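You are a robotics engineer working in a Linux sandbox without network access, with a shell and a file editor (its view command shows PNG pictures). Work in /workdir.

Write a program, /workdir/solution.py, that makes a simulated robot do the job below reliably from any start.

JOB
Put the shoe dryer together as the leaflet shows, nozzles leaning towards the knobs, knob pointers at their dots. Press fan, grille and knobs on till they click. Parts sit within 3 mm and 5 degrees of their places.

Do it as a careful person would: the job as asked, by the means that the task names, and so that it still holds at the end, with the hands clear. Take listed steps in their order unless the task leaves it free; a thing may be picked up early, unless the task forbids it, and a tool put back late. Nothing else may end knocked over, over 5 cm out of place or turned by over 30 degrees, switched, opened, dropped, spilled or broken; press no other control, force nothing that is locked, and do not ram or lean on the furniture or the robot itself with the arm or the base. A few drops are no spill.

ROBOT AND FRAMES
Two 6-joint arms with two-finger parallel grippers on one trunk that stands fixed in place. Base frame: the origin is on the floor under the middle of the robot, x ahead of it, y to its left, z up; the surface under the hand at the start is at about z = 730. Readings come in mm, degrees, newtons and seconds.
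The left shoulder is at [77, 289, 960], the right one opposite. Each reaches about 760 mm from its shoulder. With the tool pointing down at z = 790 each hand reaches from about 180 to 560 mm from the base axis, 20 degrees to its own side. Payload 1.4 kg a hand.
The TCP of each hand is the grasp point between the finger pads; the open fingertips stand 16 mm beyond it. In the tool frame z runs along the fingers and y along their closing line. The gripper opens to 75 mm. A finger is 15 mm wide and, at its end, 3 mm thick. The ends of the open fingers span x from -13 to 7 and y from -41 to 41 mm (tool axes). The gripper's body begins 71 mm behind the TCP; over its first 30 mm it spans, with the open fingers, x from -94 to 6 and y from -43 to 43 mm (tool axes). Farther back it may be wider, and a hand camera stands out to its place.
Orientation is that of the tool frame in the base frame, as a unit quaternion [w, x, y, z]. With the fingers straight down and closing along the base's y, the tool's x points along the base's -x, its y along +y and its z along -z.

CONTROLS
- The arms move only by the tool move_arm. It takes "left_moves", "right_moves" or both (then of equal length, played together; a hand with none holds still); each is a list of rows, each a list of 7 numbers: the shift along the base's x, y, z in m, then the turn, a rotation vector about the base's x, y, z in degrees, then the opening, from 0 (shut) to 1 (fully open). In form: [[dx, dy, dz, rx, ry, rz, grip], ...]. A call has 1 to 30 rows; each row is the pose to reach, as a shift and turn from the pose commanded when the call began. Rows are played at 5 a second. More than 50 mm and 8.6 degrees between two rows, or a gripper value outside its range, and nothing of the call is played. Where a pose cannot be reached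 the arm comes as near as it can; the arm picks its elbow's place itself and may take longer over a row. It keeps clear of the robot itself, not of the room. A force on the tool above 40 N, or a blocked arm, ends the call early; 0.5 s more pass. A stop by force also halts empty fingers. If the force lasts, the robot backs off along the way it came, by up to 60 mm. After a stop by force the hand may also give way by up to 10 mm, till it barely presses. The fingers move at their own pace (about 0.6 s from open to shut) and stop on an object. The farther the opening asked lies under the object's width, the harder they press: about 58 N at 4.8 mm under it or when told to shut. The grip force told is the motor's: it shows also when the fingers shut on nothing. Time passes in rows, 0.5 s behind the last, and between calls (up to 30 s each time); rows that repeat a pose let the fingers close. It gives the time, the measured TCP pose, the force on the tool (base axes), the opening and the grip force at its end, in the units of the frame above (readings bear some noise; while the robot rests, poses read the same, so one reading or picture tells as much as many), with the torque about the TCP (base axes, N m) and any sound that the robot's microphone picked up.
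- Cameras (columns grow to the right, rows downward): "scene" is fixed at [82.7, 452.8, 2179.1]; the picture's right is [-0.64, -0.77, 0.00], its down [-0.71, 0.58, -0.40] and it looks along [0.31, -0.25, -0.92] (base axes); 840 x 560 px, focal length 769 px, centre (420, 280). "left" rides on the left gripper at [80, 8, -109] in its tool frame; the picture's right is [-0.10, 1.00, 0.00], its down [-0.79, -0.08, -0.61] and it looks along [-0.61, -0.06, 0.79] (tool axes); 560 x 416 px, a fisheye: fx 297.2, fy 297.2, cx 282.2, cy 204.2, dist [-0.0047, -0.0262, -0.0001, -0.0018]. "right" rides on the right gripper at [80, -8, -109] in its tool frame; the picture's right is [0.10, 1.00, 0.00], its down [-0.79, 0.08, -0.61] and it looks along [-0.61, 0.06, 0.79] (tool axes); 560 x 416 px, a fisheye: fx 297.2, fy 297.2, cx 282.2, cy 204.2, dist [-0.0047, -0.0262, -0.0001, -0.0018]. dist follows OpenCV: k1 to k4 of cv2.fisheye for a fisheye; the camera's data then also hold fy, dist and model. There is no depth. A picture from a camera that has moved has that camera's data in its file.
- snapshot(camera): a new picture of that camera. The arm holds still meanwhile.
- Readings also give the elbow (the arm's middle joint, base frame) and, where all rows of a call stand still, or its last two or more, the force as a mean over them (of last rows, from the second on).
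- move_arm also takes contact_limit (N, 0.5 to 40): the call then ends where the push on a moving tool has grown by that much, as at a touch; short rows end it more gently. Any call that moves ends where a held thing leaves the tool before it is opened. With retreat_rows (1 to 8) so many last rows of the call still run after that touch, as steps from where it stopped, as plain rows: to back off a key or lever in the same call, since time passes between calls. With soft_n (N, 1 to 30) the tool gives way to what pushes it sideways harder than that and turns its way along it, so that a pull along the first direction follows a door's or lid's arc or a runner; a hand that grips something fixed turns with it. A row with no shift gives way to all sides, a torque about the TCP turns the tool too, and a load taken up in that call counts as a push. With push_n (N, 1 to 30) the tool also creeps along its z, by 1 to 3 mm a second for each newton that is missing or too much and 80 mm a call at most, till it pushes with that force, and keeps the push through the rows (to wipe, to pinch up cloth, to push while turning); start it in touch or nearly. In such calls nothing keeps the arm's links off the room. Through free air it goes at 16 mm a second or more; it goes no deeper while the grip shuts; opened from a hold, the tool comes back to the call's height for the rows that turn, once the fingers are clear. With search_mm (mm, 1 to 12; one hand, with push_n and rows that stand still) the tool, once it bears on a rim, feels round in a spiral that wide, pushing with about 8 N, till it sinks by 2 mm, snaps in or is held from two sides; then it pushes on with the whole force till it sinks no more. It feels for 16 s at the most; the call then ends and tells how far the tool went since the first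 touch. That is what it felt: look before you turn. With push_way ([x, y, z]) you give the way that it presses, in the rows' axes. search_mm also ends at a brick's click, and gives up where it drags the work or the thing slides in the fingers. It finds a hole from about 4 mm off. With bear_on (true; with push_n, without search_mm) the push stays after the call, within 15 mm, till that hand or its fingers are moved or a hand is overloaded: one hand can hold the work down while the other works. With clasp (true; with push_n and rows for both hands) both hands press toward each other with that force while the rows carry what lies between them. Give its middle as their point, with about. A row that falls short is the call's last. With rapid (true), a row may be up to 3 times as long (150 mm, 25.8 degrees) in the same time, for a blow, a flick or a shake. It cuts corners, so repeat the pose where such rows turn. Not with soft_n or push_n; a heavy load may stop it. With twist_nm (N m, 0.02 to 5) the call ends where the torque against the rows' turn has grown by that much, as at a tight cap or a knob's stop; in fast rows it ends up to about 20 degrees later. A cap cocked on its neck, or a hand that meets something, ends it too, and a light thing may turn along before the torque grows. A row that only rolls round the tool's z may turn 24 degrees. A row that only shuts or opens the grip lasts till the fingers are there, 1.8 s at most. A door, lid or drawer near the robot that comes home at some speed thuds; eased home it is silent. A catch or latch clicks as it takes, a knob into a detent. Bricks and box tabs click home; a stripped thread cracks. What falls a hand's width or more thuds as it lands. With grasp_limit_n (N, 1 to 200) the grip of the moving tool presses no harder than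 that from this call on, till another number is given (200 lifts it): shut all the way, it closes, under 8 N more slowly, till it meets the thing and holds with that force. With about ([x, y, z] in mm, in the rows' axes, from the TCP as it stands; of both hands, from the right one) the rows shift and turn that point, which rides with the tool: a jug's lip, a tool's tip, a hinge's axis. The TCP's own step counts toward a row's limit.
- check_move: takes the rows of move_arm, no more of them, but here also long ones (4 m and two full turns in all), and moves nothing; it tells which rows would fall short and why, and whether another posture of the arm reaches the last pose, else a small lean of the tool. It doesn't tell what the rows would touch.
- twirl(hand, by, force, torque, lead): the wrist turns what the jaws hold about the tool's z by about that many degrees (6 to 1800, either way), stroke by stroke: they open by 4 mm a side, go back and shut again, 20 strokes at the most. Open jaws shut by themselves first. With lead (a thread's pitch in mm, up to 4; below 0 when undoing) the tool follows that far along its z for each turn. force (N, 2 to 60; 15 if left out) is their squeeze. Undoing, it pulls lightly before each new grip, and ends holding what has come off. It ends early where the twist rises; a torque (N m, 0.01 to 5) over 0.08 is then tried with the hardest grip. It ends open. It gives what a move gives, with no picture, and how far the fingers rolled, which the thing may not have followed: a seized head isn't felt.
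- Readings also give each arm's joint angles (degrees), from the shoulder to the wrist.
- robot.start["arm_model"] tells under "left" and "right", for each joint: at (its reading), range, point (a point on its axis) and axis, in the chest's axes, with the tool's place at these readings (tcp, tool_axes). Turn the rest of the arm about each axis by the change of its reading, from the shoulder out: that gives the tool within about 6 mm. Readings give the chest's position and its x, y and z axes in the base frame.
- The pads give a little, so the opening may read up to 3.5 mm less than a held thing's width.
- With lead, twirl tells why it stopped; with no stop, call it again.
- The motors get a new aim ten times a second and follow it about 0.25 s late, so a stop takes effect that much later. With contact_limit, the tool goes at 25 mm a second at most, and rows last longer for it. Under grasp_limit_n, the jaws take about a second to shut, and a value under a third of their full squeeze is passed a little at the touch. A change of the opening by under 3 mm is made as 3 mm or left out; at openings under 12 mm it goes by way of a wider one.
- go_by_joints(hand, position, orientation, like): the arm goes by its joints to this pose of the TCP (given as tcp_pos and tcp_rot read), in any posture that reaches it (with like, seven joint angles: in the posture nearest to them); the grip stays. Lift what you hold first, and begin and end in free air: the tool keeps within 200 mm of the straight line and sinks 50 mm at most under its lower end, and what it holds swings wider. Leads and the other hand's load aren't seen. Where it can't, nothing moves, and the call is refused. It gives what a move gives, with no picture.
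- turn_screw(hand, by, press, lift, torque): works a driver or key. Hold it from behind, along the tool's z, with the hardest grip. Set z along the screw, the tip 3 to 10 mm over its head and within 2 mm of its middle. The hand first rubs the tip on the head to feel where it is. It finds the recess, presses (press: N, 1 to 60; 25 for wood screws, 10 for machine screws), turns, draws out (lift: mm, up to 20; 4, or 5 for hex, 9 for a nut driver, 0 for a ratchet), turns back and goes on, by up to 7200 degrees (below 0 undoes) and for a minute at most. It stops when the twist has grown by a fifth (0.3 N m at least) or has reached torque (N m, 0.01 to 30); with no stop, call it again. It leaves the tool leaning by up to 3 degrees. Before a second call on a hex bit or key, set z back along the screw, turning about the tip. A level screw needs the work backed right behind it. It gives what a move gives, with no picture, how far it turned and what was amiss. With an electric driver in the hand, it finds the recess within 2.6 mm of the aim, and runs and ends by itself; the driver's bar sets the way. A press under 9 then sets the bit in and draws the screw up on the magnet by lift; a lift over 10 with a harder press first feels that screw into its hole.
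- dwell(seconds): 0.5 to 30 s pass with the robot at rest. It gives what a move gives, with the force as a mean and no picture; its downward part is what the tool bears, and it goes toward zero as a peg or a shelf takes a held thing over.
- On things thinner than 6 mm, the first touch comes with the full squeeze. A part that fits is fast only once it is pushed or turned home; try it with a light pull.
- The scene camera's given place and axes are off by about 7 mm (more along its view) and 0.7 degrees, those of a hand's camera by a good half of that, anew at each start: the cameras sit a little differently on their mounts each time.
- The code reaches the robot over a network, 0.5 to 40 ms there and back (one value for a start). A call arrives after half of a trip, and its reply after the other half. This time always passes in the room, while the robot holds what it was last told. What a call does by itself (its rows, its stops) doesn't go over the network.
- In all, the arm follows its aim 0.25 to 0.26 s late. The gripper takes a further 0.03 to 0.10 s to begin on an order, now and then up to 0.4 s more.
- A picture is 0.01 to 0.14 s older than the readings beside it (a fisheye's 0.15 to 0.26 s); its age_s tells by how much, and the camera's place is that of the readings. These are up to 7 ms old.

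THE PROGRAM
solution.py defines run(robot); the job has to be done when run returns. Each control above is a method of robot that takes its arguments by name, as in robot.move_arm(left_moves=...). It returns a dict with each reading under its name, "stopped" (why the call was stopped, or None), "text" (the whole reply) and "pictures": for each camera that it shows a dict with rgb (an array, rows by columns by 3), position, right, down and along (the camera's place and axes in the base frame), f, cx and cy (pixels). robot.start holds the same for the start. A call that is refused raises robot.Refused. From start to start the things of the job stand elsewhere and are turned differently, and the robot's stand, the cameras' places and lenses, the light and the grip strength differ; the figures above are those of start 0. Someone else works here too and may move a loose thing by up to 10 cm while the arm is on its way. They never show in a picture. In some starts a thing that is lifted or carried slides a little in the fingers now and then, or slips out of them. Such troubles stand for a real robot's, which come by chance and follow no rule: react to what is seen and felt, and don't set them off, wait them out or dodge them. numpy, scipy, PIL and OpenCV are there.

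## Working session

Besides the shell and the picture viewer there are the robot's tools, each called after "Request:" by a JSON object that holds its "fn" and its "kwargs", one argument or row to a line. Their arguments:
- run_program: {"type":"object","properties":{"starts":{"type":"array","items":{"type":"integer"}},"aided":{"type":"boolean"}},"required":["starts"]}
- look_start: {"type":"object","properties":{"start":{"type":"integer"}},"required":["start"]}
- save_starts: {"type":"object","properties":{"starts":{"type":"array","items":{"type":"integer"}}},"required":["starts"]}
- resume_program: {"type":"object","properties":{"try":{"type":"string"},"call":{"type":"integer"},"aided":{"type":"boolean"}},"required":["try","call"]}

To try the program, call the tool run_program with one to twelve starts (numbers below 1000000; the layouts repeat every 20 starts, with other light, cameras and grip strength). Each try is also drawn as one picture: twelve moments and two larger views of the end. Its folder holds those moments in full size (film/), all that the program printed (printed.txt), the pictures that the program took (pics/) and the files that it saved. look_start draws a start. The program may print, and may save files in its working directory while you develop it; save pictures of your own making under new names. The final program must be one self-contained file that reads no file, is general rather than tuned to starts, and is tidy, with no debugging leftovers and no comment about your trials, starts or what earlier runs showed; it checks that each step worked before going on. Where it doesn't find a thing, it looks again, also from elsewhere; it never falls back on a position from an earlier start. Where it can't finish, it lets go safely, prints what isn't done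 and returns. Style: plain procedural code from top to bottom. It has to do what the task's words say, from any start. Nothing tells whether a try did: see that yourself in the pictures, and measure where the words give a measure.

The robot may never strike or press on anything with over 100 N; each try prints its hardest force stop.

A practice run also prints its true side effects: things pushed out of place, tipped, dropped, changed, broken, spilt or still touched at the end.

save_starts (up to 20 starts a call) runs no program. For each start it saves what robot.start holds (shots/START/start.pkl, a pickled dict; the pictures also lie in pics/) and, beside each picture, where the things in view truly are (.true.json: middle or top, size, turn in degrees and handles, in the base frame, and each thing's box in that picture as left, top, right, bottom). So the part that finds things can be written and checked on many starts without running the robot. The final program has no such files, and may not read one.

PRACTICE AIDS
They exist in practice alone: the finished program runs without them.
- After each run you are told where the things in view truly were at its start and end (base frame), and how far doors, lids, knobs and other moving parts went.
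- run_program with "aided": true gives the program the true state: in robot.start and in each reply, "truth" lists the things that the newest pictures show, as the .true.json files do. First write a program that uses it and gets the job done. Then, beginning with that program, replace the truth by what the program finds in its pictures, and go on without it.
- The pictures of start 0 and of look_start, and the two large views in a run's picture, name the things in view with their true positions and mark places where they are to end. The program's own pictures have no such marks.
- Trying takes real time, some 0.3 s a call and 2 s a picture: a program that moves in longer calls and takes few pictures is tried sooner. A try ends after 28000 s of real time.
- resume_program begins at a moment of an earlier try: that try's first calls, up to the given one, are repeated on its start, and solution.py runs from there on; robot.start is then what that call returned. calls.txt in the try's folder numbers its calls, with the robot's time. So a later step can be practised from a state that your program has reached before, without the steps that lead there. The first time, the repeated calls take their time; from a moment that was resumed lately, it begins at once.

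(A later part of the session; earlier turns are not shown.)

```bash
cd /workdir && cat src/m1_geometry.py src/m2_camera.py src/m3_kit.py
```

```text
"""Put the shoe dryer together with two arms and their hand cameras.

Lengths are in mm, angles in degrees, poses are 4 x 4 matrices. All work is done in the kit frame:
its origin is the middle of the top of the dryer's base, x points away from the knobs, z up.
"""
import cv2
import numpy as np
from scipy.ndimage import gaussian_filter, uniform_filter1d
from scipy.optimize import least_squares
from scipy.spatial.transform import Rotation

inv = np.linalg.inv
norm = np.linalg.norm
X, Y, Z = 0, 1, 2
UP = np.array([0, 0, 1.0])


# ---------------------------------------------------------------- geometry

def rot(axis, degrees):
    angle = np.radians(degrees)
    i, j = (axis + 1) % 3, (axis + 2) % 3
    pose = np.zeros(np.shape(angle) + (4, 4)) + np.eye(4)
    pose[..., i, i] = pose[..., j, j] = np.cos(angle)
    pose[..., j, i], pose[..., i, j] = np.sin(angle), -np.sin(angle)
    return pose


def shift(x=0.0, y=0.0, z=0.0):
    pose = np.zeros(np.broadcast(x, y, z).shape + (4, 4)) + np.eye(4)
    pose[..., X, 3], pose[..., Y, 3], pose[..., Z, 3] = x, y, z
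    return pose


def frame(axes, origin):
    pose = np.eye(4)
    pose[:3, :3], pose[:3, 3] = axes, origin
    return pose


def unit(vectors):
    return vectors / (norm(vectors, axis=-1, keepdims=True) + 1e-12)


def carry(pose, points):
    """Points given in a frame, expressed in the frame's parent."""
    return np.asarray(points) @ np.swapaxes(pose[..., :3, :3], -1, -2) + (
        pose[:3, 3] if pose.ndim == 2 else pose[..., None, :3, 3])


def nudge(pose, step):
    """The pose shifted by step[:3] and turned about its own origin by step[3:], in the parent's axes."""
    turn = cv2.Rodrigues(np.radians(np.asarray(step[3:], float)))[0]
    return frame(turn @ pose[:3, :3], pose[:3, 3] + step[:3])


def gap(start, end):
    """The step that nudges start into end; either may be a stack of poses."""
    turn = Rotation.from_matrix(end[..., :3, :3] @ np.swapaxes(start[..., :3, :3], -1, -2))
    return np.concatenate([end[..., :3, 3] - start[..., :3, 3], np.degrees(turn.as_rotvec())], -1)


def angle_between(a, b):
    return np.degrees(np.arccos(np.clip(np.sum(unit(a) * unit(b), -1), -1, 1)))


def solid(x, y, half_x, half_y, bottom, top, corner=0.0):
    """An upright prism with rounded corners: (pose of its middle, half sizes, corner radius)."""
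    return shift(x, y, (bottom + top) / 2), np.array([half_x, half_y, (top - bottom) / 2]), corner


def moved(pose, solids):
    return [(pose @ middle, half, corner) for middle, half, corner in solids]


def distance_to(body, points):
    """Signed distance of points from one solid."""
    middle, half, corner = body
    beyond = np.abs((points - middle[:3, 3]) @ middle[:3, :3]) - half + [corner, corner, 0]
    x, y, z = beyond[..., X], beyond[..., Y], beyond[..., Z]
    flat = np.hypot(np.maximum(x, 0), np.maximum(y, 0)) + np.minimum(np.maximum(x, y), 0) - corner
    return np.hypot(np.maximum(flat, 0), np.maximum(z, 0)) + np.minimum(np.maximum(flat, z), 0)


def hidden(eye, points, solids, grow=0.0):
    """Which points lie behind one of the solids, seen from the eye."""
    if not solids or not len(points):
        return np.zeros(len(points), bool)
    into = inv(np.array([body[0] for body in solids]))
    half = np.array([body[1] - [0.2 * body[2], 0.2 * body[2], 0] for body in solids])[:, None] + grow
    start = carry(into, [eye])
    way = carry(into, points) - start + 1e-9
    low, high = (-half - start) / way, (half - start) / way
    enter, leave = np.minimum(low, high).max(-1), np.maximum(low, high).min(-1)
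    return ((enter < leave) & (enter < 1) & (leave > 0)).any(0)


# ---------------------------------------------------------------- cameras

FINGER_Z = np.array([16, 0, -20, -40, -53.5, -68])
FINGER_FRONT = np.array([5.9, 6.3, 7.2, 7.4, 8.2, 5.0])
FINGER_BACK = np.array([-5.7, -19.6, -37.3, -56.4, -93, -88])
FINGER_INNER = np.array([0.1, 0.1, 1.3, 2.6, 2.0, 2.0])
FINGER_OUTER = np.array([3, 5, 10.3, 19, 23.8, 24])


def project(view, points):
    """Pixels of kit-frame points in a fisheye picture."""
    local = (points - view['pose'][:3, 3]) @ view['pose'][:3, :3]
    off_axis = np.hypot(local[..., X], local[..., Y]) + 1e-9
    angle = np.arctan2(off_axis, local[..., Z])
    k, square = view['dist'], np.minimum(angle, 1.3) ** 2
    scale = angle * (1 + square * (k[0] + square * (k[1] + square * (k[2] + square * k[3])))) / off_axis
    return view['centre'] + view['focal'] * local[..., :2] * scale[..., None]


def sample(image, pixels):
    """Interpolated values of an image at pixels of any shape."""
    flat = pixels.reshape(-1, 2).astype(np.float32)
    width = min(max(len(flat), 1), 4096)
    grid = np.resize(flat, (-(-max(len(flat), 1) // width), width, 2))
    values = cv2.remap(image, grid, None, cv2.INTER_LINEAR)
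    return values.reshape((-1,) + image.shape[2:])[:len(flat)].reshape(pixels.shape[:-1] + image.shape[2:])


def fill_hull(image, pixels, value=1):
    hull = cv2.convexHull(np.round(np.clip(pixels, -2000, 2000) * 8).astype(np.int32))
    cv2.fillConvexPoly(image, hull, value, shift=3)


def open_area(view, tool, width):
    """An image that is 1 where the picture shows the room, and 0 on the gripper and at the lens's rim."""
    height, columns = view['rgb'].shape[:2]
    covered = np.zeros((height, columns), np.uint8)
    for side in (1, -1):
        corners = np.array([[[x[k], side * (width / 2 + y[k]), FINGER_Z[k]] for x in (FINGER_FRONT, FINGER_BACK)
                             for y in (FINGER_INNER, FINGER_OUTER)] for k in range(len(FINGER_Z))])
        for k in range(len(corners) - 1):
            fill_hull(covered, project(view, carry(tool, corners[k:k + 2].reshape(-1, 3))))
    plate = [[x, y, z] for x in (-94, -40, 8) for y in (-50, -25, 0, 25, 50) for z in (-53, -84)]
    fill_hull(covered, project(view, carry(tool, plate)))
    covered[int(0.84 * height):] = 1
    covered = cv2.dilate(covered, np.ones((9, 9), np.uint8))
    rows, cols = np.indices(covered.shape)
    covered[np.hypot(cols - view['centre'][0], rows - view['centre'][1]) > 0.98 * view['focal'][0]] = 1
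    covered[:3], covered[:, :3], covered[:, -3:] = 1, 1, 1
    return (1 - covered).astype(np.float32)


def edge_geometry(view, points, tangents):
    """Pixels of edge points, the edge's normals in the picture, and the pixel shift along them per mm."""
    pixels = project(view, points)
    slopes = (project(view, points[:, None] + 0.1 * np.eye(3)) - pixels[:, None]) / 0.1
    along = unit(np.einsum('ni,nij->nj', tangents, slopes))
    normals = np.stack([-along[:, 1], along[:, 0]], 1)
    return pixels, normals, np.einsum('nij,nj->ni', slopes, normals)


def best_peak(strength, offsets, preference):
    """Sub-pixel place and height of the preferred local maximum in each row of strength."""
    before, middle, after = strength[:, :-2], strength[:, 1:-1], strength[:, 2:]
    merit = middle * preference[..., 1:-1] * ((middle >= before) & (middle > after))
    pick = np.arange(len(merit)), merit.argmax(1)
    bend = np.minimum(before[pick] - 2 * middle[pick] + after[pick], -1e-6)
    fine = np.clip((before[pick] - after[pick]) / (2 * bend), -1, 1) * (offsets[1] - offsets[0])
    return offsets[1:-1][pick[1]] + fine, merit[pick]


def motion_rows(points, slopes, pivot):
    """How each edge point's pixel offset changes with a nudge about the pivot."""
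    return np.hstack([slopes, np.radians(np.cross(points - pivot, slopes))])


def robust_step(rows, offsets, scale, prior, prior_step):
    """The nudge that best explains the offsets, pulled towards prior_step; also its information matrix."""
    step = np.zeros(6)
    for _ in range(4):
        weights = 1 / (1 + ((offsets - rows @ step) / scale) ** 2) / scale ** 2
        information = (rows.T * weights) @ rows / 6
        step = np.linalg.solve(information + prior, (rows.T * weights) @ offsets / 6 + prior @ prior_step)
    return step, information


def spread(mm, degrees):
    """Information matrix of a pose known to so many mm and degrees."""
    return np.diag(1 / np.concatenate([np.broadcast_to(mm, 3), np.broadcast_to(degrees, 3)]) ** 2)


# ---------------------------------------------------------------- the base and its board

TABLE, BOARD = -69.0, -58.0
BASE_HALF = (85, 140)
WELL_X, WELL_RADIUS = 21, 38.7
SOCKETS = [(x, y) for x in (49, -49) for y in (98, -98)]
SLOTS = [(17, 58), (17, -58)]
SHAFTS = {'heat knob': (-57, 32), 'timer knob': (-57, -32)}
HOLDERS = [(x, y) for x in (-6, 79) for y in (195, 270, 345)] + [(x, y) for x in (-6, 89) for y in (-215, -340)]
HOLDER_TOP, HOLDER_OUTER, HOLDER_INNER = -38, (21.3, 25.3), (11.65, 15.66)
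CRADLES = [(-106, 280.5), (-106, 345.7)]
CRADLE_TOP, CRADLE_OUTER, CRADLE_INNER = -46, (26.2, 14.5), (18.8, 6.6)
BOARD_MIDDLE, BOARD_HALF = (-35, 0), (160, 390)


def rectangle_edge(middle, half, z, count, brighter_outside):
    """Rows of (point, tangent) along a rectangle; the picture gets brighter to the tangent's right."""
    rows = []
    for way in np.array([[1, 0], [0, 1], [-1, 0], [0, -1]]):
        along = np.array([-way[1], way[0]])
        for t in (np.arange(count) + 0.5) / count * 2 - 1:
            x, y = middle + way * half + along * t * (np.array(half) - 3.5)
            rows.append([x, y, z, *(along if brighter_outside else -along), 0])
    return rows


def circle_edge(middle, radius, count, brighter_outside):
    sense = 1 if brighter_outside else -1
    return [[middle[0] + radius * np.cos(t), middle[1] + radius * np.sin(t), 0, -sense * np.sin(t), sense * np.cos(t), 0]
            for t in np.arange(count) * 2 * np.pi / count]


def kit_edges():
    rows = circle_edge((WELL_X, 0), WELL_RADIUS, 32, True) + rectangle_edge(BOARD_MIDDLE, BOARD_HALF, BOARD - 1, 24, False)
    for socket in SOCKETS:
        rows += rectangle_edge(socket, (11.15, 15.15), 0, 4, True)
    for slot in SLOTS:
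        rows += rectangle_edge(slot, (18.2, 6.2), 0, 4, True)
    for x, y in SHAFTS.values():
        rows += circle_edge((x, y), 14.35, 16, False) + circle_edge((x, y), 16.5, 16, True)
        rows += circle_edge((x + 21, y), 2.3, 4, True)
    for places, top, outer, inner in ((HOLDERS, HOLDER_TOP, HOLDER_OUTER, HOLDER_INNER),
                                      (CRADLES, CRADLE_TOP, CRADLE_OUTER, CRADLE_INNER)):
        for place in places:
            rows += rectangle_edge(place, outer, top, 3, False) + rectangle_edge(place, inner, top, 3, True)
    return np.array(rows)


KIT_EDGES = kit_edges()
BASE = solid(0, 0, *BASE_HALF, BOARD, 0, 20)
GROUND = [solid(0, 0, 2000, 2000, TABLE - 300, TABLE), solid(*BOARD_MIDDLE, *BOARD_HALF, TABLE, BOARD)]
FIXTURES = ([BASE] + [solid(*at, *HOLDER_OUTER, BOARD, HOLDER_TOP) for at in HOLDERS]
            + [solid(*at, *CRADLE_OUTER, BOARD, CRADLE_TOP) for at in CRADLES])


def find_base(view):
    """Camera pose from matching the pattern of the base's top in the picture, and the match's quality."""
    cell, size = 2.0, 170
    x, y = (np.indices((2 * size + 1, 2 * size + 1)) - size) * cell
    pixels = project(view, np.stack([x, y, 0 * x], -1))
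    seen = sample(view['open'], pixels) > 0.99
    top = sample(view['rgb'].min(2), pixels)
    top = np.where(seen, top, np.percentile(top[seen], 75)).astype(np.float32)
    holes = [solid(*at, 11, 15, -9, 9) for at in SOCKETS] + [solid(*at, 18, 6, -9, 9) for at in SLOTS]
    holes.append(solid(WELL_X, 0, WELL_RADIUS, WELL_RADIUS, -9, 9, WELL_RADIUS))
    x, y = (np.indices((105, 161)) - np.array([52, 80])[:, None, None]) * cell
    best = -1, view['pose']
    for yaw in range(-12, 13, 3):
        for scale in (0.88, 0.94, 1, 1.06, 1.12):
            points = carry(rot(Z, -yaw), np.stack([x, y, 0 * x - 1], -1)) / scale
            pattern = (distance_to(BASE, points) < 0) & np.all([distance_to(hole, points) > 0 for hole in holes], 0)
            _, score, _, (column, row) = cv2.minMaxLoc(
                cv2.matchTemplate(top, pattern.astype(np.float32), cv2.TM_CCOEFF_NORMED))
            if score > best[0]:
                pose = rot(Z, -yaw) @ shift(-(row + 52 - size) * cell, -(column + 80 - size) * cell) @ view['pose']
                pose[:3, 3] /= scale
                best = score, pose
    return best[1], best[0]


def fit_camera(view, reaches, screens):
    """Move the view's pose until the kit's edges fall on the picture's; gives information and edges matched."""
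    start, prior = view['pose'], spread(15, 4)
    edges = KIT_EDGES[~hidden(start[:3, 3], KIT_EDGES[:, :3], screens, 2)]
    edges = edges[(edges[:, Z] == 0) | ~hidden(start[:3, 3], edges[:, :3], [BASE], 2)]
    for reach in reaches:
        pixels, normals, slopes = edge_geometry(view, edges[:, :3], edges[:, 3:])
        offsets = np.arange(-reach - 1.25, reach + 1.3, 0.5)
        colours = sample(view['rgb'], pixels[:, None] + offsets[:, None] * normals[:, None])
        profile = np.where(edges[:, Z, None] == 0, colours.min(2), colours[..., 0])
        offsets = (offsets[3:] + offsets[:-3]) / 2
        found, strength = best_peak(profile[:, 3:] - profile[:, :-3], offsets, np.exp(-0.5 * (offsets / reach) ** 2))
        in_view = sample(view['open'], pixels) > 0.99
        use = in_view & (strength > 7)
        rows = -motion_rows(edges[use, :3], slopes[use], view['pose'][:3, 3])
        step, information = robust_step(rows, found[use], reach / 4, prior, gap(view['pose'], start))
        view['pose'] = nudge(view['pose'], step)
    matched = int(np.sum(np.abs(found[use] - rows @ step) < 0.5))
    return information, matched, matched / max(in_view.sum(), 1)
```

```bash
cd /workdir && cat src/m4_arm.py src/m5_shapes.py
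```

```text
# ---------------------------------------------------------------- the arms

SIDES = {'left': 1, 'right': -1}
JOINT_LOW = np.array([-148, -88, 34, -88, -88, -118.0])
JOINT_HIGH = np.array([148, 118, 175, 88, 88, 118.0])
COLUMN = (60, 300, 960)
SHOULDER, UPPER_ARM, FOREARM, ELBOW_BEND, WRIST = 20, 264, 252.24, 13.76, 74
TCP = np.array([44, 0, 166.3])
FULL_OPENING = 75
DOWN = rot(Y, 180)
CALIBRATION_SPREAD = np.array([200, 200, 10, 0.5, 0.5, 3] + [3.0] * 6 + [3.0] * 3 + [0.35] * 3)
MODEL_ERROR = inv(spread(0.6, 0.13))


def links(side, joints):
    """Poses of the elbow, the wrist's two joints and the TCP in the robot's frame."""
    a = np.moveaxis(np.asarray(joints, float), -1, 0)
    elbow = (shift(COLUMN[X], side * COLUMN[Y], COLUMN[Z]) @ rot(Z, a[0]) @ shift(x=SHOULDER)
             @ rot(Y, a[1]) @ shift(z=UPPER_ARM))
    wrist = elbow @ rot(Y, a[2] - ELBOW_BEND) @ shift(z=FOREARM)
    hand = wrist @ rot(Y, a[3] + ELBOW_BEND) @ shift(z=WRIST)
    return elbow, wrist, hand, hand @ rot(X, a[4]) @ rot(Z, a[5]) @ shift(*TCP)


def tool_pose(arm, joints):
    """Where the tool truly is in the kit frame when the joints read so."""
    return arm['root'] @ links(arm['side'], joints + arm['offsets'])[-1]


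def solve_joints(side, poses):
    """Joint angles for tool poses in the robot's frame; NaN where the arm is too short."""
    hand = poses[..., :3, 3] - poses[..., :3, :3] @ TCP - np.multiply(COLUMN, [1, side, 1])
    yaw = np.degrees(np.arctan2(hand[..., Y], hand[..., X]))
    local = rot(Z, -yaw) @ poses
    pitch = np.arctan2(local[..., X, Z], local[..., Z, Z]) % (2 * np.pi)
    swing = -np.degrees(np.arcsin(np.clip(local[..., Y, Z], -1, 1)))
    roll = np.degrees(np.arctan2(local[..., Y, X], local[..., Y, Y]))
    out = np.hypot(hand[..., X], hand[..., Y]) - SHOULDER - WRIST * np.sin(pitch)
    up = hand[..., Z] - WRIST * np.cos(pitch)
    cosine = (out ** 2 + up ** 2 - UPPER_ARM ** 2 - FOREARM ** 2) / (2 * UPPER_ARM * FOREARM)
    bend = np.arccos(np.where(np.abs(cosine) < 1, cosine, np.nan))
    lift = np.degrees(np.arctan2(out, up) - np.arctan2(FOREARM * np.sin(bend), UPPER_ARM + FOREARM * np.cos(bend)))
    elbow = np.degrees(bend) + ELBOW_BEND
    return np.stack([yaw, lift, elbow, np.degrees(pitch) - lift - elbow, swing, roll], -1)


def joints_for(arm, poses):
    """The joint readings that put the tool at these kit-frame poses."""
    return solve_joints(arm['side'], inv(arm['root']) @ poses) - arm['offsets']


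def joint_room(arm, poses):
    """Degrees left to the nearest limit, for the joints as read and as they truly stand; -99 out of reach."""
    both = np.stack([joints_for(arm, poses), solve_joints(arm['side'], inv(arm['stand']) @ poses)])
    return np.nan_to_num(np.minimum(both - JOINT_LOW, JOINT_HIGH - both).min((0, -1)), nan=-99)


def note_readings(world, reply):
    for arm in world['arms']:
        hand, side = arm['name'], arm['side']
        q = reply[hand + '_joint angles']
        w, x, y, z = reply[hand + '_tcp_rot']
        arm['joints'] = np.array([-side * q[0], q[1], q[3], q[4], -side * (q[5] - 90), -side * q[6]])
        arm['read'] = frame(Rotation.from_quat([x, y, z, w]).as_matrix(), reply[hand + '_tcp_pos'])
        arm['width'] = reply[hand + '_gripper_width']
        arm['force'] = np.array(reply[hand + '_ft_force'])
    return reply


def tool_now(arm):
    return tool_pose(arm, arm['joints']) @ inv(links(arm['side'], arm['joints'])[-1]) @ arm['read']


def camera_pose(picture):
    axes = np.transpose([picture['right'], picture['down'], picture['along']])
    return frame(Rotation.from_matrix(axes).as_matrix(), picture['position'])


def set_calibration(arm, values):
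    arm['calibration'] = values
    arm['root'] = inv(nudge(arm['kit guess'], values[:6]))
    arm['offsets'] = values[6:12]
    arm['mount'] = nudge(arm['given mount'], values[12:])
    usual = np.array([-15 * arm['side'], 40, 80, 55, 0, 0])
    read = arm['root'] @ links(arm['side'], usual)[-1]
    arm['stand'] = shift(*gap(read, tool_pose(arm, usual))[:3]) @ arm['root']


def new_world(robot):
    world = {'robot': robot, 'arms': [{'name': hand, 'side': side} for hand, side in SIDES.items()], 'parts': [],
             'unseen': [], 'leaflet': [], 'random': np.random.default_rng(0)}
    note_readings(world, robot.start)
    for arm in world['arms']:
        arm['given mount'] = inv(arm['read']) @ camera_pose(robot.start['pictures'][arm['name']])
        arm['kit guess'] = shift(470, 0, 730 - TABLE)
        arm['opening'], arm['sightings'], arm['held'] = FULL_OPENING, [], None
        set_calibration(arm, np.zeros(18))
    return world


def calibrate(arm):
    """Fit the arm's place, joint offsets and camera mount to the camera poses found from the kit's edges."""
    joints, rounding, seen, weights = (np.array(column) for column in zip(*arm['sightings'][-60:]))

    def misfit(values):
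        set_calibration(arm, values)
        errors = np.einsum('nij,nj->ni', weights, gap(tool_pose(arm, joints) @ rounding @ arm['mount'], seen))
        errors /= (1 + np.sum(errors ** 2, 1, keepdims=True) / 25) ** 0.25
        return np.concatenate([errors.ravel(), values / CALIBRATION_SPREAD])

    set_calibration(arm, least_squares(misfit, arm['calibration'], x_scale=CALIBRATION_SPREAD, max_nfev=20).x)


def play(world, arm, joint_path, **options):
    """Send the arm through these joint readings, one row each."""
    poses = links(arm['side'], joint_path)[-1]
    return play_steps(world, arm, gap(links(arm['side'], arm['joints'])[-1], poses), **options)


def play_steps(world, arm, steps, **options):
    rows = [[*(step[:3] / 1000), *step[3:], arm['opening'] / FULL_OPENING] for step in np.asarray(steps, float)]
    options[arm['name'] + '_moves'] = np.round(rows, 6).tolist()
    return note_readings(world, world['robot'].move_arm(**options))


def follow(world, arm, waypoints, pace=1.0, **options):
    """Go through joint waypoints, easing in and out. True if nothing stopped the arm."""
    corners = np.vstack([arm['joints'], waypoints])
    fine = np.vstack([corners[:1]] + [np.linspace(a, b, 41)[1:] for a, b in zip(corners, corners[1:])])
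    poses = links(arm['side'], fine)[-1]
    steps = gap(poses[:-1], poses[1:])
    effort = np.max([norm(steps[:, :3], axis=1) / 42, norm(steps[:, 3:], axis=1) / 7.5,
                     np.abs(np.diff(fine, axis=0)).max(1) / 9], 0)
    covered = np.concatenate([[0], np.cumsum(effort + 1e-9)]) / pace
    count = int(covered[-1] + 2)
    speeds = np.minimum(np.minimum(np.arange(count) + 1.0, np.arange(count, 0, -1.0) - 0.3), 2)
    marks = np.cumsum(speeds) / speeds.sum() * covered[-1]
    path = np.transpose([np.interp(marks, covered, fine[:, k]) for k in range(6)])
    rows = links(arm['side'], np.vstack([path] + [path[-1:]] * 2))[-1]
    start = poses[0]
    for first in range(0, len(rows), 30):
        reply = play_steps(world, arm, gap(start, rows[first:first + 30]), **options)
        if reply['stopped'] or 'out of reach' in reply['text']:
            return False
        start = rows[min(first + 29, len(rows) - 1)]
    return True


def set_opening(world, arm, opening, **options):
    arm['opening'] = float(np.clip(opening, 0, FULL_OPENING))
    return play_steps(world, arm, np.zeros((2, 6)), **options)


def take_view(world, arm):
    """A picture from the arm's camera, posed by the arm's calibration."""
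    picture = world['robot'].snapshot(camera=arm['name'])['pictures'][arm['name']]
    rounding = inv(links(arm['side'], arm['joints'])[-1]) @ camera_pose(picture) @ inv(arm['given mount'])
    tool = tool_pose(arm, arm['joints']) @ rounding
    view = {'rgb': cv2.GaussianBlur(picture['rgb'].astype(np.float32), (0, 0), 0.6), 'pose': tool @ arm['mount'],
            'focal': np.array([picture['f'], picture['fy']]), 'centre': np.array([picture['cx'], picture['cy']]),
            'dist': picture['dist'], 'joints': arm['joints'], 'rounding': rounding}
    view['open'] = open_area(view, tool, arm['width'])
    return view


def anchor(arm, view, reaches, screens):
    """Fit the view to the kit's edges and, if they match, learn from it. True if they did."""
    expected = view['pose']
    information, matched, share = fit_camera(view, reaches, screens)
    if matched < 40 or share < 0.4:
        view['pose'] = expected
        return False
    weights = np.linalg.cholesky(inv(inv(information + spread(15, 4)) + MODEL_ERROR)).T
    arm['sightings'].append((view['joints'], view['rounding'], view['pose'], weights))
    calibrate(arm)
    expected = tool_pose(arm, view['joints']) @ view['rounding'] @ arm['mount']
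    step = np.linalg.solve(information + inv(MODEL_ERROR), information @ gap(expected, view['pose']))
    view['pose'] = nudge(expected, step)
    return True


# ---------------------------------------------------------------- the parts' shapes

GROUND_HUE, WHITE, UNSURE, GREY, TEAL, GREEN, YELLOW, ORANGE, RED, BLUE = range(10)
SPIGOT = 18
SPIGOT_SECTIONS = [(9.3, 13.2, 2, 0), (10.8, 14.7, 3, 3.2), (10.8, 14.7, 3, SPIGOT)]
# Sections of the nozzle: x and z of the middle, lean, half sizes, corner radius.
NOZZLE_SECTIONS = [(0, 18, 0, 13.7, 17.5, 4.4), (0, 32, 8, 13.7, 17.5, 5.5), (-1.9, 45.4, 19, 13, 18.1, 6),
                   (-8.3, 58.3, 31, 10.3, 20.1, 6.5), (-19.8, 70.3, 42, 7.5, 20.9, 6),
                   (-33, 79.7, 49, 4.6, 18, 4), (-42, 84.3, 55, 1.2, 9, 1)]


def ring(half_x, half_y, corner, z, count=16):
    angles = (np.arange(count) + 0.5) * 2 * np.pi / count
    out = np.stack([np.cos(angles), np.sin(angles)], 1)
    flat = np.sign(out) * [half_x - corner, half_y - corner] + out * corner / np.cos(np.pi / count)
    return np.column_stack([flat, np.full(count, z)])


def along_edges(starts, ends, *normals):
    """Rows of (point, tangent, normals...) every few mm along the edges."""
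    rows = []
    for start, end, *sides in zip(starts, ends, *normals):
        count = int(norm(end - start) / 3.5) + 1
        rows += [np.concatenate([start + (end - start) * (k + 0.5) / count, unit(end - start), *sides])
                 for k in range(count)]
    return np.array(rows)


def convex_edges(rings):
    """Rows of (point, tangent, the two faces' normals) on the outward edges of a skin over the rings."""
    rings = np.array(rings)
    rings = np.concatenate([0 * rings[:1] + rings[0].mean(0), rings, 0 * rings[:1] + rings[-1].mean(0)])
    ahead = np.roll(rings, -1, 1)
    faces = unit(np.cross(ahead[1:] - rings[:-1], rings[1:] - ahead[:-1]))
    edges = [(rings[1:-2], rings[2:-1], np.roll(faces, 1, 1)[1:-1], faces[1:-1]),
             (ahead[1:-1], rings[1:-1], faces[:-1], faces[1:])]
    rows = np.vstack([along_edges(*(column.reshape(-1, 3) for column in edge)) for edge in edges])
    return rows[np.sum(np.cross(rows[:, 6:9], rows[:, 9:]) * rows[:, 3:6], 1) > 0.01]


def box_creases(half_x, half_y, corner, bottom, top):
    """Rows of (point, tangent, lighter face's normal, darker face's normal) on a prism's edges, both ways."""
    middle, half = np.array([0, 0, (bottom + top) / 2]), np.array([half_x, half_y, (top - bottom) / 2])
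    normals = np.vstack([np.eye(3), -np.eye(3)])
    light, dark = np.transpose([(a, b) for a in normals for b in normals if a @ b == 0], (1, 0, 2))
    way = np.cross(dark, light)
    centres = middle + (light + dark) * (half - 0.3 * corner * np.abs(way[:, Z:]))
    return along_edges(centres - way * (half - corner), centres + way * (half - corner), light, dark)


def new_shape(hue, rings, solids, marks=np.zeros((0, 12))):
    """Edges, solids and sample points of a part. marks: edges within the outline, as from box_creases."""
    edges = convex_edges(rings)
    outward = unit(edges[:, 6:9] + edges[:, 9:])
    picks = [0]
    while len(picks) < 56:
        picks.append(int(norm(edges[:, None, :3] - edges[picks, :3], axis=2).min(1).argmax()))
    points = edges[picks, :3]
    return {'hue': hue, 'edges': edges, 'solids': solids, 'middle': points.mean(0), 'marks': marks,
            'inside': points - 2.5 * outward[picks], 'outside': points + 9 * outward[picks],
            'spheres': np.column_stack([points - 2 * outward[picks], np.full(len(picks), 2.0)])}


def duct_shape(length):
    sections = SPIGOT_SECTIONS + [(13.9, 17.9, 4.4, SPIGOT), (13.9, 17.9, 4.4, length)]
    solids = [solid(0, 0, 10.8, 14.7, 0, SPIGOT, 3), solid(0, 0, 13.9, 17.9, SPIGOT, length, 4.4)]
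    mouth, up = ring(11.15, 15.15, 3, length), np.tile([0, 0, 1], (16, 1))
    body, spigot = box_creases(13.9, 17.9, 4.4, SPIGOT, length), box_creases(10.3, 14.2, 3, 0, SPIGOT)
    creases = np.vstack([body, spigot[spigot[:, Z] == 0]])
    marks = np.vstack([along_edges(mouth, np.roll(mouth, -1, 0), up, up), creases[creases[:, 8] == 0]])
    return new_shape(GREY, [ring(*section) for section in sections], solids, marks)


def nozzle_shape():
    rings = [ring(*section) for section in SPIGOT_SECTIONS]
    rings += [carry(shift(x, 0, z) @ rot(Y, -lean), ring(*size, 0)) for x, z, lean, *size in NOZZLE_SECTIONS]
    solids = [solid(0, 0, 10.8, 14.7, 0, SPIGOT, 3)]
    for low, high in zip(np.array(NOZZLE_SECTIONS), np.array(NOZZLE_SECTIONS)[1:]):
        (dx, dz), (x, z, _, half_x, half_y, corner) = (high - low)[:2], (low + high) / 2
        piece = solid(0, 0, half_x, half_y, -np.hypot(dx, dz) / 2, np.hypot(dx, dz) / 2, corner)
        solids += moved(shift(x, 0, z) @ rot(Y, np.degrees(np.arctan2(dx, dz))), [piece])
    return new_shape(TEAL, rings, solids)


def round_shape(hue, outline):
    """A turned part from its outline of (radius, z), two entries for each step."""
    steps = zip(outline[::2], outline[1::2])
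    solids = [solid(0, 0, (r0 + r1) / 2, (r0 + r1) / 2, z0, z1, (r0 + r1) / 2) for (r0, z0), (r1, z1) in steps]
    return new_shape(hue, [ring(r, r, r, z, 32) for r, z in outline], solids)


KNOB_OUTLINE = [(13.3, 0), (11.15, 17.6)]
SHAPES = {
    'fan wheel': round_shape(ORANGE, [(30.3, 0), (30.3, 14), (7.75, 14), (7.75, 25)]),
    'dust filter': round_shape(YELLOW, [(38.1, 0), (38.1, 3.2), (7.6, 3.2), (7.6, 13.7)]),
    'grille': round_shape(GREY, [(38.2, 0), (38.2, 5.8), (42.9, 5.8), (42.9, 12.5), (10, 12.5), (10, 27)]),
    'cartridge': new_shape(GREEN, [ring(18, 6, 2.4, z) for z in (0, 44)], [solid(0, 0, 18, 6, 0, 44, 2.4)]),
    'heat knob': round_shape(RED, KNOB_OUTLINE),
    'timer knob': round_shape(BLUE, KNOB_OUTLINE),
    'long duct': duct_shape(103),
    'short duct': duct_shape(78),
    'nozzle': nozzle_shape(),
}
for name, shape in SHAPES.items():
    shape['shades'] = {'long duct': (0.42, 9), 'short duct': (0, 0.42), 'grille': (0, 0.5)}.get(name, (0, 9))
COUNTS = {'cartridge': 2, 'long duct': 4, 'short duct': 2, 'nozzle': 4}
```

```bash
cd /workdir && cat src/m6_travel.py src/m8_planning.py
```

```text
# ---------------------------------------------------------------- keeping clear and getting about

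HAND_SPHERES = np.array([[x, y, -70, 16] for x in (-81, -56, -31, -7) for y in (-31, -10, 10, 31)]
                        + [[-44, 0, -105, 34], [-44, 0, -135, 36], [-44, 0, -168, 55], [81, 0, -121, 29]]
                        + [[x, 0, -122, 19] for x in (0, 25, 50)], float)
LIFTS = (0, 8, 18, 32)
AIM = unit(np.array([-0.3, 0, 0.95]))


def gripper_spheres(opening):
    """Rows of (x, y, z, radius) that cover the gripper in its tool frame."""
    rows = []
    for z in (14.5, 9, 3, -4, -12, -21, -32, -45, -58):
        front, back, inner, outer = (np.interp(-z, -FINGER_Z, sizes)
                                     for sizes in (FINGER_FRONT, FINGER_BACK, FINGER_INNER, FINGER_OUTER))
        radius = (outer - inner) / 2
        for x in np.linspace(back + radius, front - radius, int((front - back) / (5 + radius)) + 2):
            rows += [[x, side * (opening / 2 + inner + radius), z, radius] for side in (1, -1)]
    return np.vstack([rows, HAND_SPHERES])


def sphere_clearance(poses, spheres, solids, enough=40):
    """Least room between the spheres, carried by each pose, and the solids."""
    middle = (spheres[:, :3].max(0) + spheres[:, :3].min(0)) / 2
    span = np.max(norm(spheres[:, :3] - middle, axis=1) + spheres[:, 3])
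    centres, hubs = carry(poses, spheres[:, :3]), carry(poses, [middle])[:, 0]
    room = np.full(len(poses), float(enough))
    for body in solids:
        near = np.flatnonzero(distance_to(body, hubs) - span < np.maximum(room, 0) - 1e9 * (room < -8))
        if len(near):
            room[near] = np.minimum(room[near], np.min(distance_to(body, centres[near]) - spheres[:, 3], 1))
    return room


def arm_clearance(arm, joints, spheres, solids, enough=40):
    """Least room of the gripper's spheres and the forearm, for each set of joint readings."""
    elbow, wrist, _, tool = (arm['root'] @ link for link in links(arm['side'], joints + arm['offsets']))
    forearm = np.array([[0, 0, -back, 50] for back in (0, 50, 100, 150)], float)
    return np.min([sphere_clearance(tool, spheres, solids, enough), sphere_clearance(wrist, forearm, solids, enough),
                   sphere_clearance(inv(elbow) @ tool, spheres, [solid(0, 0, 46, 46, -330, 0, 46)], enough)], 0)


def robot_shelf(arm):
    columns = [solid(COLUMN[X], side * COLUMN[Y], 60, 60, 860, 1010, 60) for side in (1, -1)]
    return moved(arm['stand'], [solid(0, 0, 178, 448, 783, 870)] + columns)


def loose_solids(world, without=()):
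    """Solids of the leaflet and of the parts whose places are known."""
    solids = list(world['leaflet'])
    for part in world['parts']:
        if part['pose'] is not None and not any(part is other for other in without):
            solids += moved(part['pose'], SHAPES[part['kind']]['solids'])
    return solids


def obstacles(world, arm, without=()):
    return GROUND + FIXTURES + robot_shelf(arm) + world['unseen'] + loose_solids(world, without)


def load_spheres(arm):
    """The gripper's spheres as it is now, with those of the part it holds."""
    spheres = gripper_spheres(arm['width'])
    if arm['held'] is None:
        return spheres
    load = SHAPES[arm['held']['kind']]['spheres']
    return np.vstack([spheres, np.column_stack([carry(arm['in hand'], load[:, :3]), load[:, 3]])])


def travel(world, arm, goal, margin=14):
    """Take the arm to the goal joint readings along a free way. True if it got there."""
    solids, spheres, start = obstacles(world, arm), load_spheres(arm), arm['joints']
    ends = tool_pose(arm, np.array([start, goal]))[:, :3, 3]
    at_ends = arm_clearance(arm, np.array([start, goal]), spheres, solids)
    known = {}

    def is_free(a, b):
        key = a.tobytes() + b.tobytes()
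        if key not in known:
            path = np.linspace(a, b, int(np.abs(b - a) @ [1, 1, 0.8, 0.5, 0.4, 0.3] / 1.2) + 2)
            away = norm(tool_pose(arm, path)[:, None, :3, 3] - ends, axis=2)
            needed = np.minimum(margin, np.min(at_ends - 1.5 + 0.12 * away, 1))
            known[key] = np.all(arm_clearance(arm, path, spheres, solids) > needed)
        return known[key]

    raised = [[end - [0, lift, 0, 0, 0, 0] for lift in LIFTS] for end in (start, goal)]
    routes = sorted(([start, a, b, goal] for a in raised[0] for b in raised[1]), key=lambda r: -r[1][1] - r[2][1])
    for wide in np.repeat([8, 16, 30], 40):
        a, b = (np.clip(end + world['random'].normal([0, -wide, 0, 0, 0, 0], wide), JOINT_LOW + 3, JOINT_HIGH - 3)
                for end in (start, goal))
        routes.append([start, a, b, goal])
    for route in routes:
        if is_free(*route[:2]) and is_free(*route[2:]) and is_free(*route[1:3]):
            return follow(world, arm, route[1:], pace=1.0 if arm['held'] is None else 0.8)
    return False


def park(world, arm):
    """Get an arm out of the way, beside its shoulder."""
    goal = np.array([40.0 * arm['side'], -5, 105, 65, 0, 0])
    return np.abs(arm['joints'] - goal).max() < 3 or travel(world, arm, goal)


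def use_arm(world, arm):
    for other in world['arms']:
        if other is not arm:
            park(world, other)


def viewpoints(world, arm, targets, distances, count):
    """Random free postures from which the arm's camera is aimed at one of the targets."""
    random = world['random']
    aimed = rot(Y, np.degrees(np.arctan2(-AIM[X], AIM[Z]))) @ shift(*-arm['mount'][:3, 3])
    poses = (shift(*targets[random.integers(len(targets), size=count)].T) @ rot(Z, random.uniform(0, 360, count))
             @ rot(Y, 180 - 58 * np.sqrt(random.random(count))) @ rot(Z, random.uniform(0, 360, count))
             @ shift(z=-random.uniform(*distances, count)) @ aimed)
    joints = joints_for(arm, poses[joint_room(arm, poses) > 8])
    joints = joints[(np.abs(joints[:, 0] - 10 * arm['side']) < 65) & (np.abs(joints[:, 4]) < 60)]
    return joints[arm_clearance(arm, joints, load_spheres(arm), obstacles(world, arm)) > 20]


def choose_views(world, arms, points, distances, count, earlier=(), without=()):
    """Postures (arm, joints) that together show the points from near and from many sides."""
    choices = [(arm, joints) for arm in arms for joints in viewpoints(world, arm, points, distances, 2500)[:250]]
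    if not choices:
        return []
    screens = FIXTURES + robot_shelf(arms[0]) + loose_solids(world, without)
    cameras = np.array([tool_pose(arm, joints) @ arm['mount'] for arm, joints in choices] + list(earlier))
    local = carry(inv(cameras), points)
    across, down = (np.degrees(np.arctan2(local[..., k], np.hypot(local[..., 1 - k], local[..., Z]))) for k in (X, Y))
    seen = (local[..., Z] > 0) & (np.hypot(across, 1.2 * down) < 47) & (down > -35) & (down < 0.6 * np.abs(across) - 9)
    for k, camera in enumerate(cameras):
        seen[k, seen[k]] = ~hidden(camera[:3, 3], points[seen[k]], screens)
    rays = cameras[:, None, :3, 3] - points
    worth = seen * np.minimum(distances[0] / norm(rays, axis=2), 1) * np.minimum(unit(rays)[..., Z] / 0.7, 1)
    novelty, need = np.full(seen.shape, 45.0), np.ones(len(points))
    picked = list(range(len(choices), len(cameras)))
    for turn in range(len(earlier) + count):
        if turn == len(picked):
            gain = (worth * novelty * need).sum(1)[:len(choices)]
            effort = [np.abs(joints - arm['joints']).max() for arm, joints in choices]
            picked.append(int(np.argmax(gain / (1 + np.array(effort) / 900))))
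        k = picked[turn]
        novelty = np.where(seen[k], np.minimum(novelty, angle_between(rays, rays[k])), novelty)
        need *= 1 - 0.5 * worth[k]
    return [choices[k] for k in dict.fromkeys(picked[len(earlier):])]


def in_short_order(choices):
    """The postures arm by arm, each followed by its nearest."""
    ordered, waiting = [], list(choices)
    while waiting:
        arm, joints = ordered[-1] if ordered else (waiting[0][0], waiting[0][0]['joints'])
        costs = [np.abs(j - joints).max() if a is arm else 999 + np.abs(j - a['joints']).max() for a, j in waiting]
        ordered.append(waiting.pop(int(np.argmin(costs))))
    return ordered


def look(world, arm):
    view = take_view(world, arm)
    anchor(arm, view, (4, 2.5, 1.5), robot_shelf(arm) + loose_solids(world))
    return view


def look_from(world, choices):
    views = []
    for arm, joints in in_short_order(choices):
        use_arm(world, arm)
        if travel(world, arm, joints):
            views.append(look(world, arm))
    return views


def find_kit(world, arm):
    """Calibrate an arm against the base from a ring of postures above it. True if the base was found."""
    use_arm(world, arm)
    for x, y in ((0, 0), (0, 130), (0, -130), (110, 0), (-110, 0)):
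        pose = shift(x - 70, y, 175) @ rot(Y, -15) @ DOWN
        if joint_room(arm, pose) > 5 and follow(world, arm, [joints_for(arm, pose)]):
            view = take_view(world, arm)
            view['pose'], quality = find_base(view)
            if quality > 0.45 and anchor(arm, view, (8, 5, 3, 2, 1.5), []):
                break
    else:
        return False
    points = np.array([[x, y, 0.0] for x in (-60, 0, 60) for y in (-100, 0, 100)])
    for _, joints in in_short_order(choose_views(world, [arm], points, (230, 300), 6, [view['pose']])):
        if travel(world, arm, joints, margin=30):
            view = take_view(world, arm)
            pose, quality = find_base(view)
            view['pose'] = pose if quality > 0.45 else view['pose']
            anchor(arm, view, (8, 5, 3, 2, 1.5), [])
    return len(arm['sightings']) >= 4


# ---------------------------------------------------------------- choosing grasps

BACK_OFF, LIFT = 45, 32
TIP, TIP_HALF = 16, 5.8


def grasp_rows(centre, yaws, pitches, depths, width, widest, worth=0.0):
    """Grasps about a point of the part: the fingertips go so deep past it; pitch lowers the camera's side."""
    return [(shift(*centre) @ rot(Z, yaw) @ rot(Y, -pitch) @ DOWN @ shift(z=depth - TIP), yaw, width, widest,
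             worth - abs(pitch) / 150 + min(depth, 12) / 40)
            for yaw in yaws for pitch in pitches for depth in depths]


def post_grasps(radius, floor, top, pitches):
    """Grasps all round a post, with the fingertips just above the floor that it stands on."""
    rows = []
    for pitch in pitches:
        tips = floor + 0.5 + TIP_HALF * abs(np.sin(np.radians(pitch)))
        depth = (top - tips) / 2 / np.cos(np.radians(pitch))
        rows += grasp_rows((0, 0, (top + tips) / 2), range(0, 360, 15), [pitch], [depth], 2 * radius, 2 * radius)
    return rows


def duct_grasps(length):
    return [row for yaws, width in (((0, 180), 35.8), ((90, 270), 27.8)) for down, worth in ((12, 0), (24, 0), (42, -0.2))
            for row in grasp_rows((0, 0, length - down), yaws, range(-105, 106, 5), (4, 12), width, width, worth)]


def grasp_table(rows, symmetry):
    """Arrays of the grasps; those that differ by a turn under which the part stays the same are of one family."""
    poses, yaws, widths, widest, worth = (np.array(column) for column in zip(*rows))
    plain = rot(Z, -(yaws // symmetry) * symmetry) @ poses
    family = np.unique(np.round(plain.reshape(-1, 16), 3) + 0.0, axis=0, return_inverse=True)[1]
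    return {'poses': poses, 'width': widths, 'gape': widest + 14, 'worth': worth, 'family': family, 'symmetry': symmetry}


KNOB_GRASPS = grasp_table(post_grasps(12.6, 2.5, 17.6, range(-40, 51, 10)), 360)
GRASPS = {
    'fan wheel': grasp_table(post_grasps(7.75, 11, 25, range(0, 41, 5)), 15),
    'dust filter': grasp_table(post_grasps(7.6, 3.2, 13.7, range(-25, 41, 5)), 15),
    'grille': grasp_table(post_grasps(10, 12.5, 27, range(-25, 41, 5)), 15),
    'cartridge': grasp_table(grasp_rows((0, 0, 37), (90, 270), range(-70, 71, 5), (2, 6), 36, 36)
                             + grasp_rows((0, 0, 37), (0, 180), range(-70, 71, 5), (2, 6), 12, 12), 180),
    'heat knob': KNOB_GRASPS,
    'timer knob': KNOB_GRASPS,
    'long duct': grasp_table(duct_grasps(103), 180),
    'short duct': grasp_table(duct_grasps(78), 180),
    'nozzle': grasp_table(grasp_rows((-1, 0, 38), (0, 180), range(-120, 121, 5), (4, 10), 36, 42)
                          + grasp_rows((-12, 0, 62), (0, 180), range(-120, 121, 5), (8,), 41, 42)
                          + grasp_rows((0, 0, 29), (90, 270), [*range(-110, -59, 5), *range(60, 111, 5)], (4, 10), 27.5, 30), 360),
}


def grasp_ease(arm, kind, pose, solids, lift=LIFT, among=None):
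    """For each grasp of a part at this pose: from 0 up, how much room the arm has for it; NaN if too little."""
    table = GRASPS[kind]
    tools = pose @ table['poses']
    stations = np.stack([tools, tools @ shift(z=-BACK_OFF / 2), tools @ shift(z=-BACK_OFF), shift(z=lift) @ tools])
    room = joint_room(arm, stations).min(0)
    ease = np.full(len(tools), np.nan)
    sunk = distance_to(BASE, pose[:3, 3]) < -2 and kind in ('fan wheel', 'dust filter')
    for gape in np.unique(table['gape']):
        use = np.flatnonzero((table['gape'] == gape) & (room > 3) & (True if among is None else among))
        fingers = gripper_spheres(gape)[:-len(HAND_SPHERES)]
        hand, tips = np.full(len(use), 25.0), np.full(len(use), 7.0)
        for station in stations:
            own = moved(pose, SHAPES[kind]['solids'])
            hand = np.minimum(hand, arm_clearance(arm, joints_for(arm, station[use]), HAND_SPHERES, solids + own, 25))
            use, hand, tips = (column[hand > 4] for column in (use, hand, tips))
            tips = np.minimum(tips, sphere_clearance(station[use], fingers, [s for s in solids if not (sunk and s is BASE)], 7))
            use, hand, tips = (column[tips > 0.5] for column in (use, hand, tips))
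        ease[use] = np.min([(np.minimum(room[use], 22) / 22) ** 0.6, (hand / 25) ** 0.6, (tips / 7) ** 0.4], 0)
    return ease


def best_of_family(kind, ease):
    """For each grasp, the easiest one of its family, and that one's ease."""
    family = GRASPS[kind]['family']
    order = np.argsort(np.nan_to_num(ease, nan=-1))
    best = np.zeros(family.max() + 1, int)
    best[family[order]] = order
    return best[family], ease[best[family]]


def best_move(arm, kind, taking, putting, pose):
    """The best way for one arm to take a part and put it at the pose, from the ease of each grasp at both."""
    partner, ease = best_of_family(kind, putting)
    scores = np.nan_to_num(np.minimum(taking, ease) + 0.3 * (taking + ease) + GRASPS[kind]['worth'], nan=-9)
    k, poses = int(scores.argmax()), GRASPS[kind]['poses']
    return {'arm': arm, 'grasp': k, 'to': pose @ poses[partner[k]] @ inv(poses[k]), 'score': scores[k]}


# ---------------------------------------------------------------- the places

def place(x, y, z, depth, clicks=False):
    """Where a part's bottom ends, and how far it goes in."""
    return {'pose': shift(x, y, z), 'depth': depth, 'clicks': clicks}


def leaflet_steps():
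    """The leaflet's steps in their order: a kind of part and its places."""
    rear, front = SOCKETS[:2], SOCKETS[2:]
    return [('fan wheel', [place(WELL_X, 0, -38, 38, True)]),
            ('dust filter', [place(WELL_X, 0, -10, 10)]),
            ('grille', [place(WELL_X, 0, -5.8, 10, True)]),
            ('cartridge', [place(*at, -24, 24) for at in SLOTS]),
            ('heat knob', [place(*SHAFTS['heat knob'], 0.5, 10, True)]),
            ('timer knob', [place(*SHAFTS['timer knob'], 0.5, 10, True)]),
            ('long duct', [place(*at, -SPIGOT, SPIGOT) for at in SOCKETS]),
            ('short duct', [place(*at, 103 - 2 * SPIGOT, SPIGOT) for at in rear]),
            ('nozzle', [place(*at, 181 - 3 * SPIGOT, SPIGOT) for at in rear]
             + [place(*at, 103 - 2 * SPIGOT, SPIGOT) for at in front])]
```

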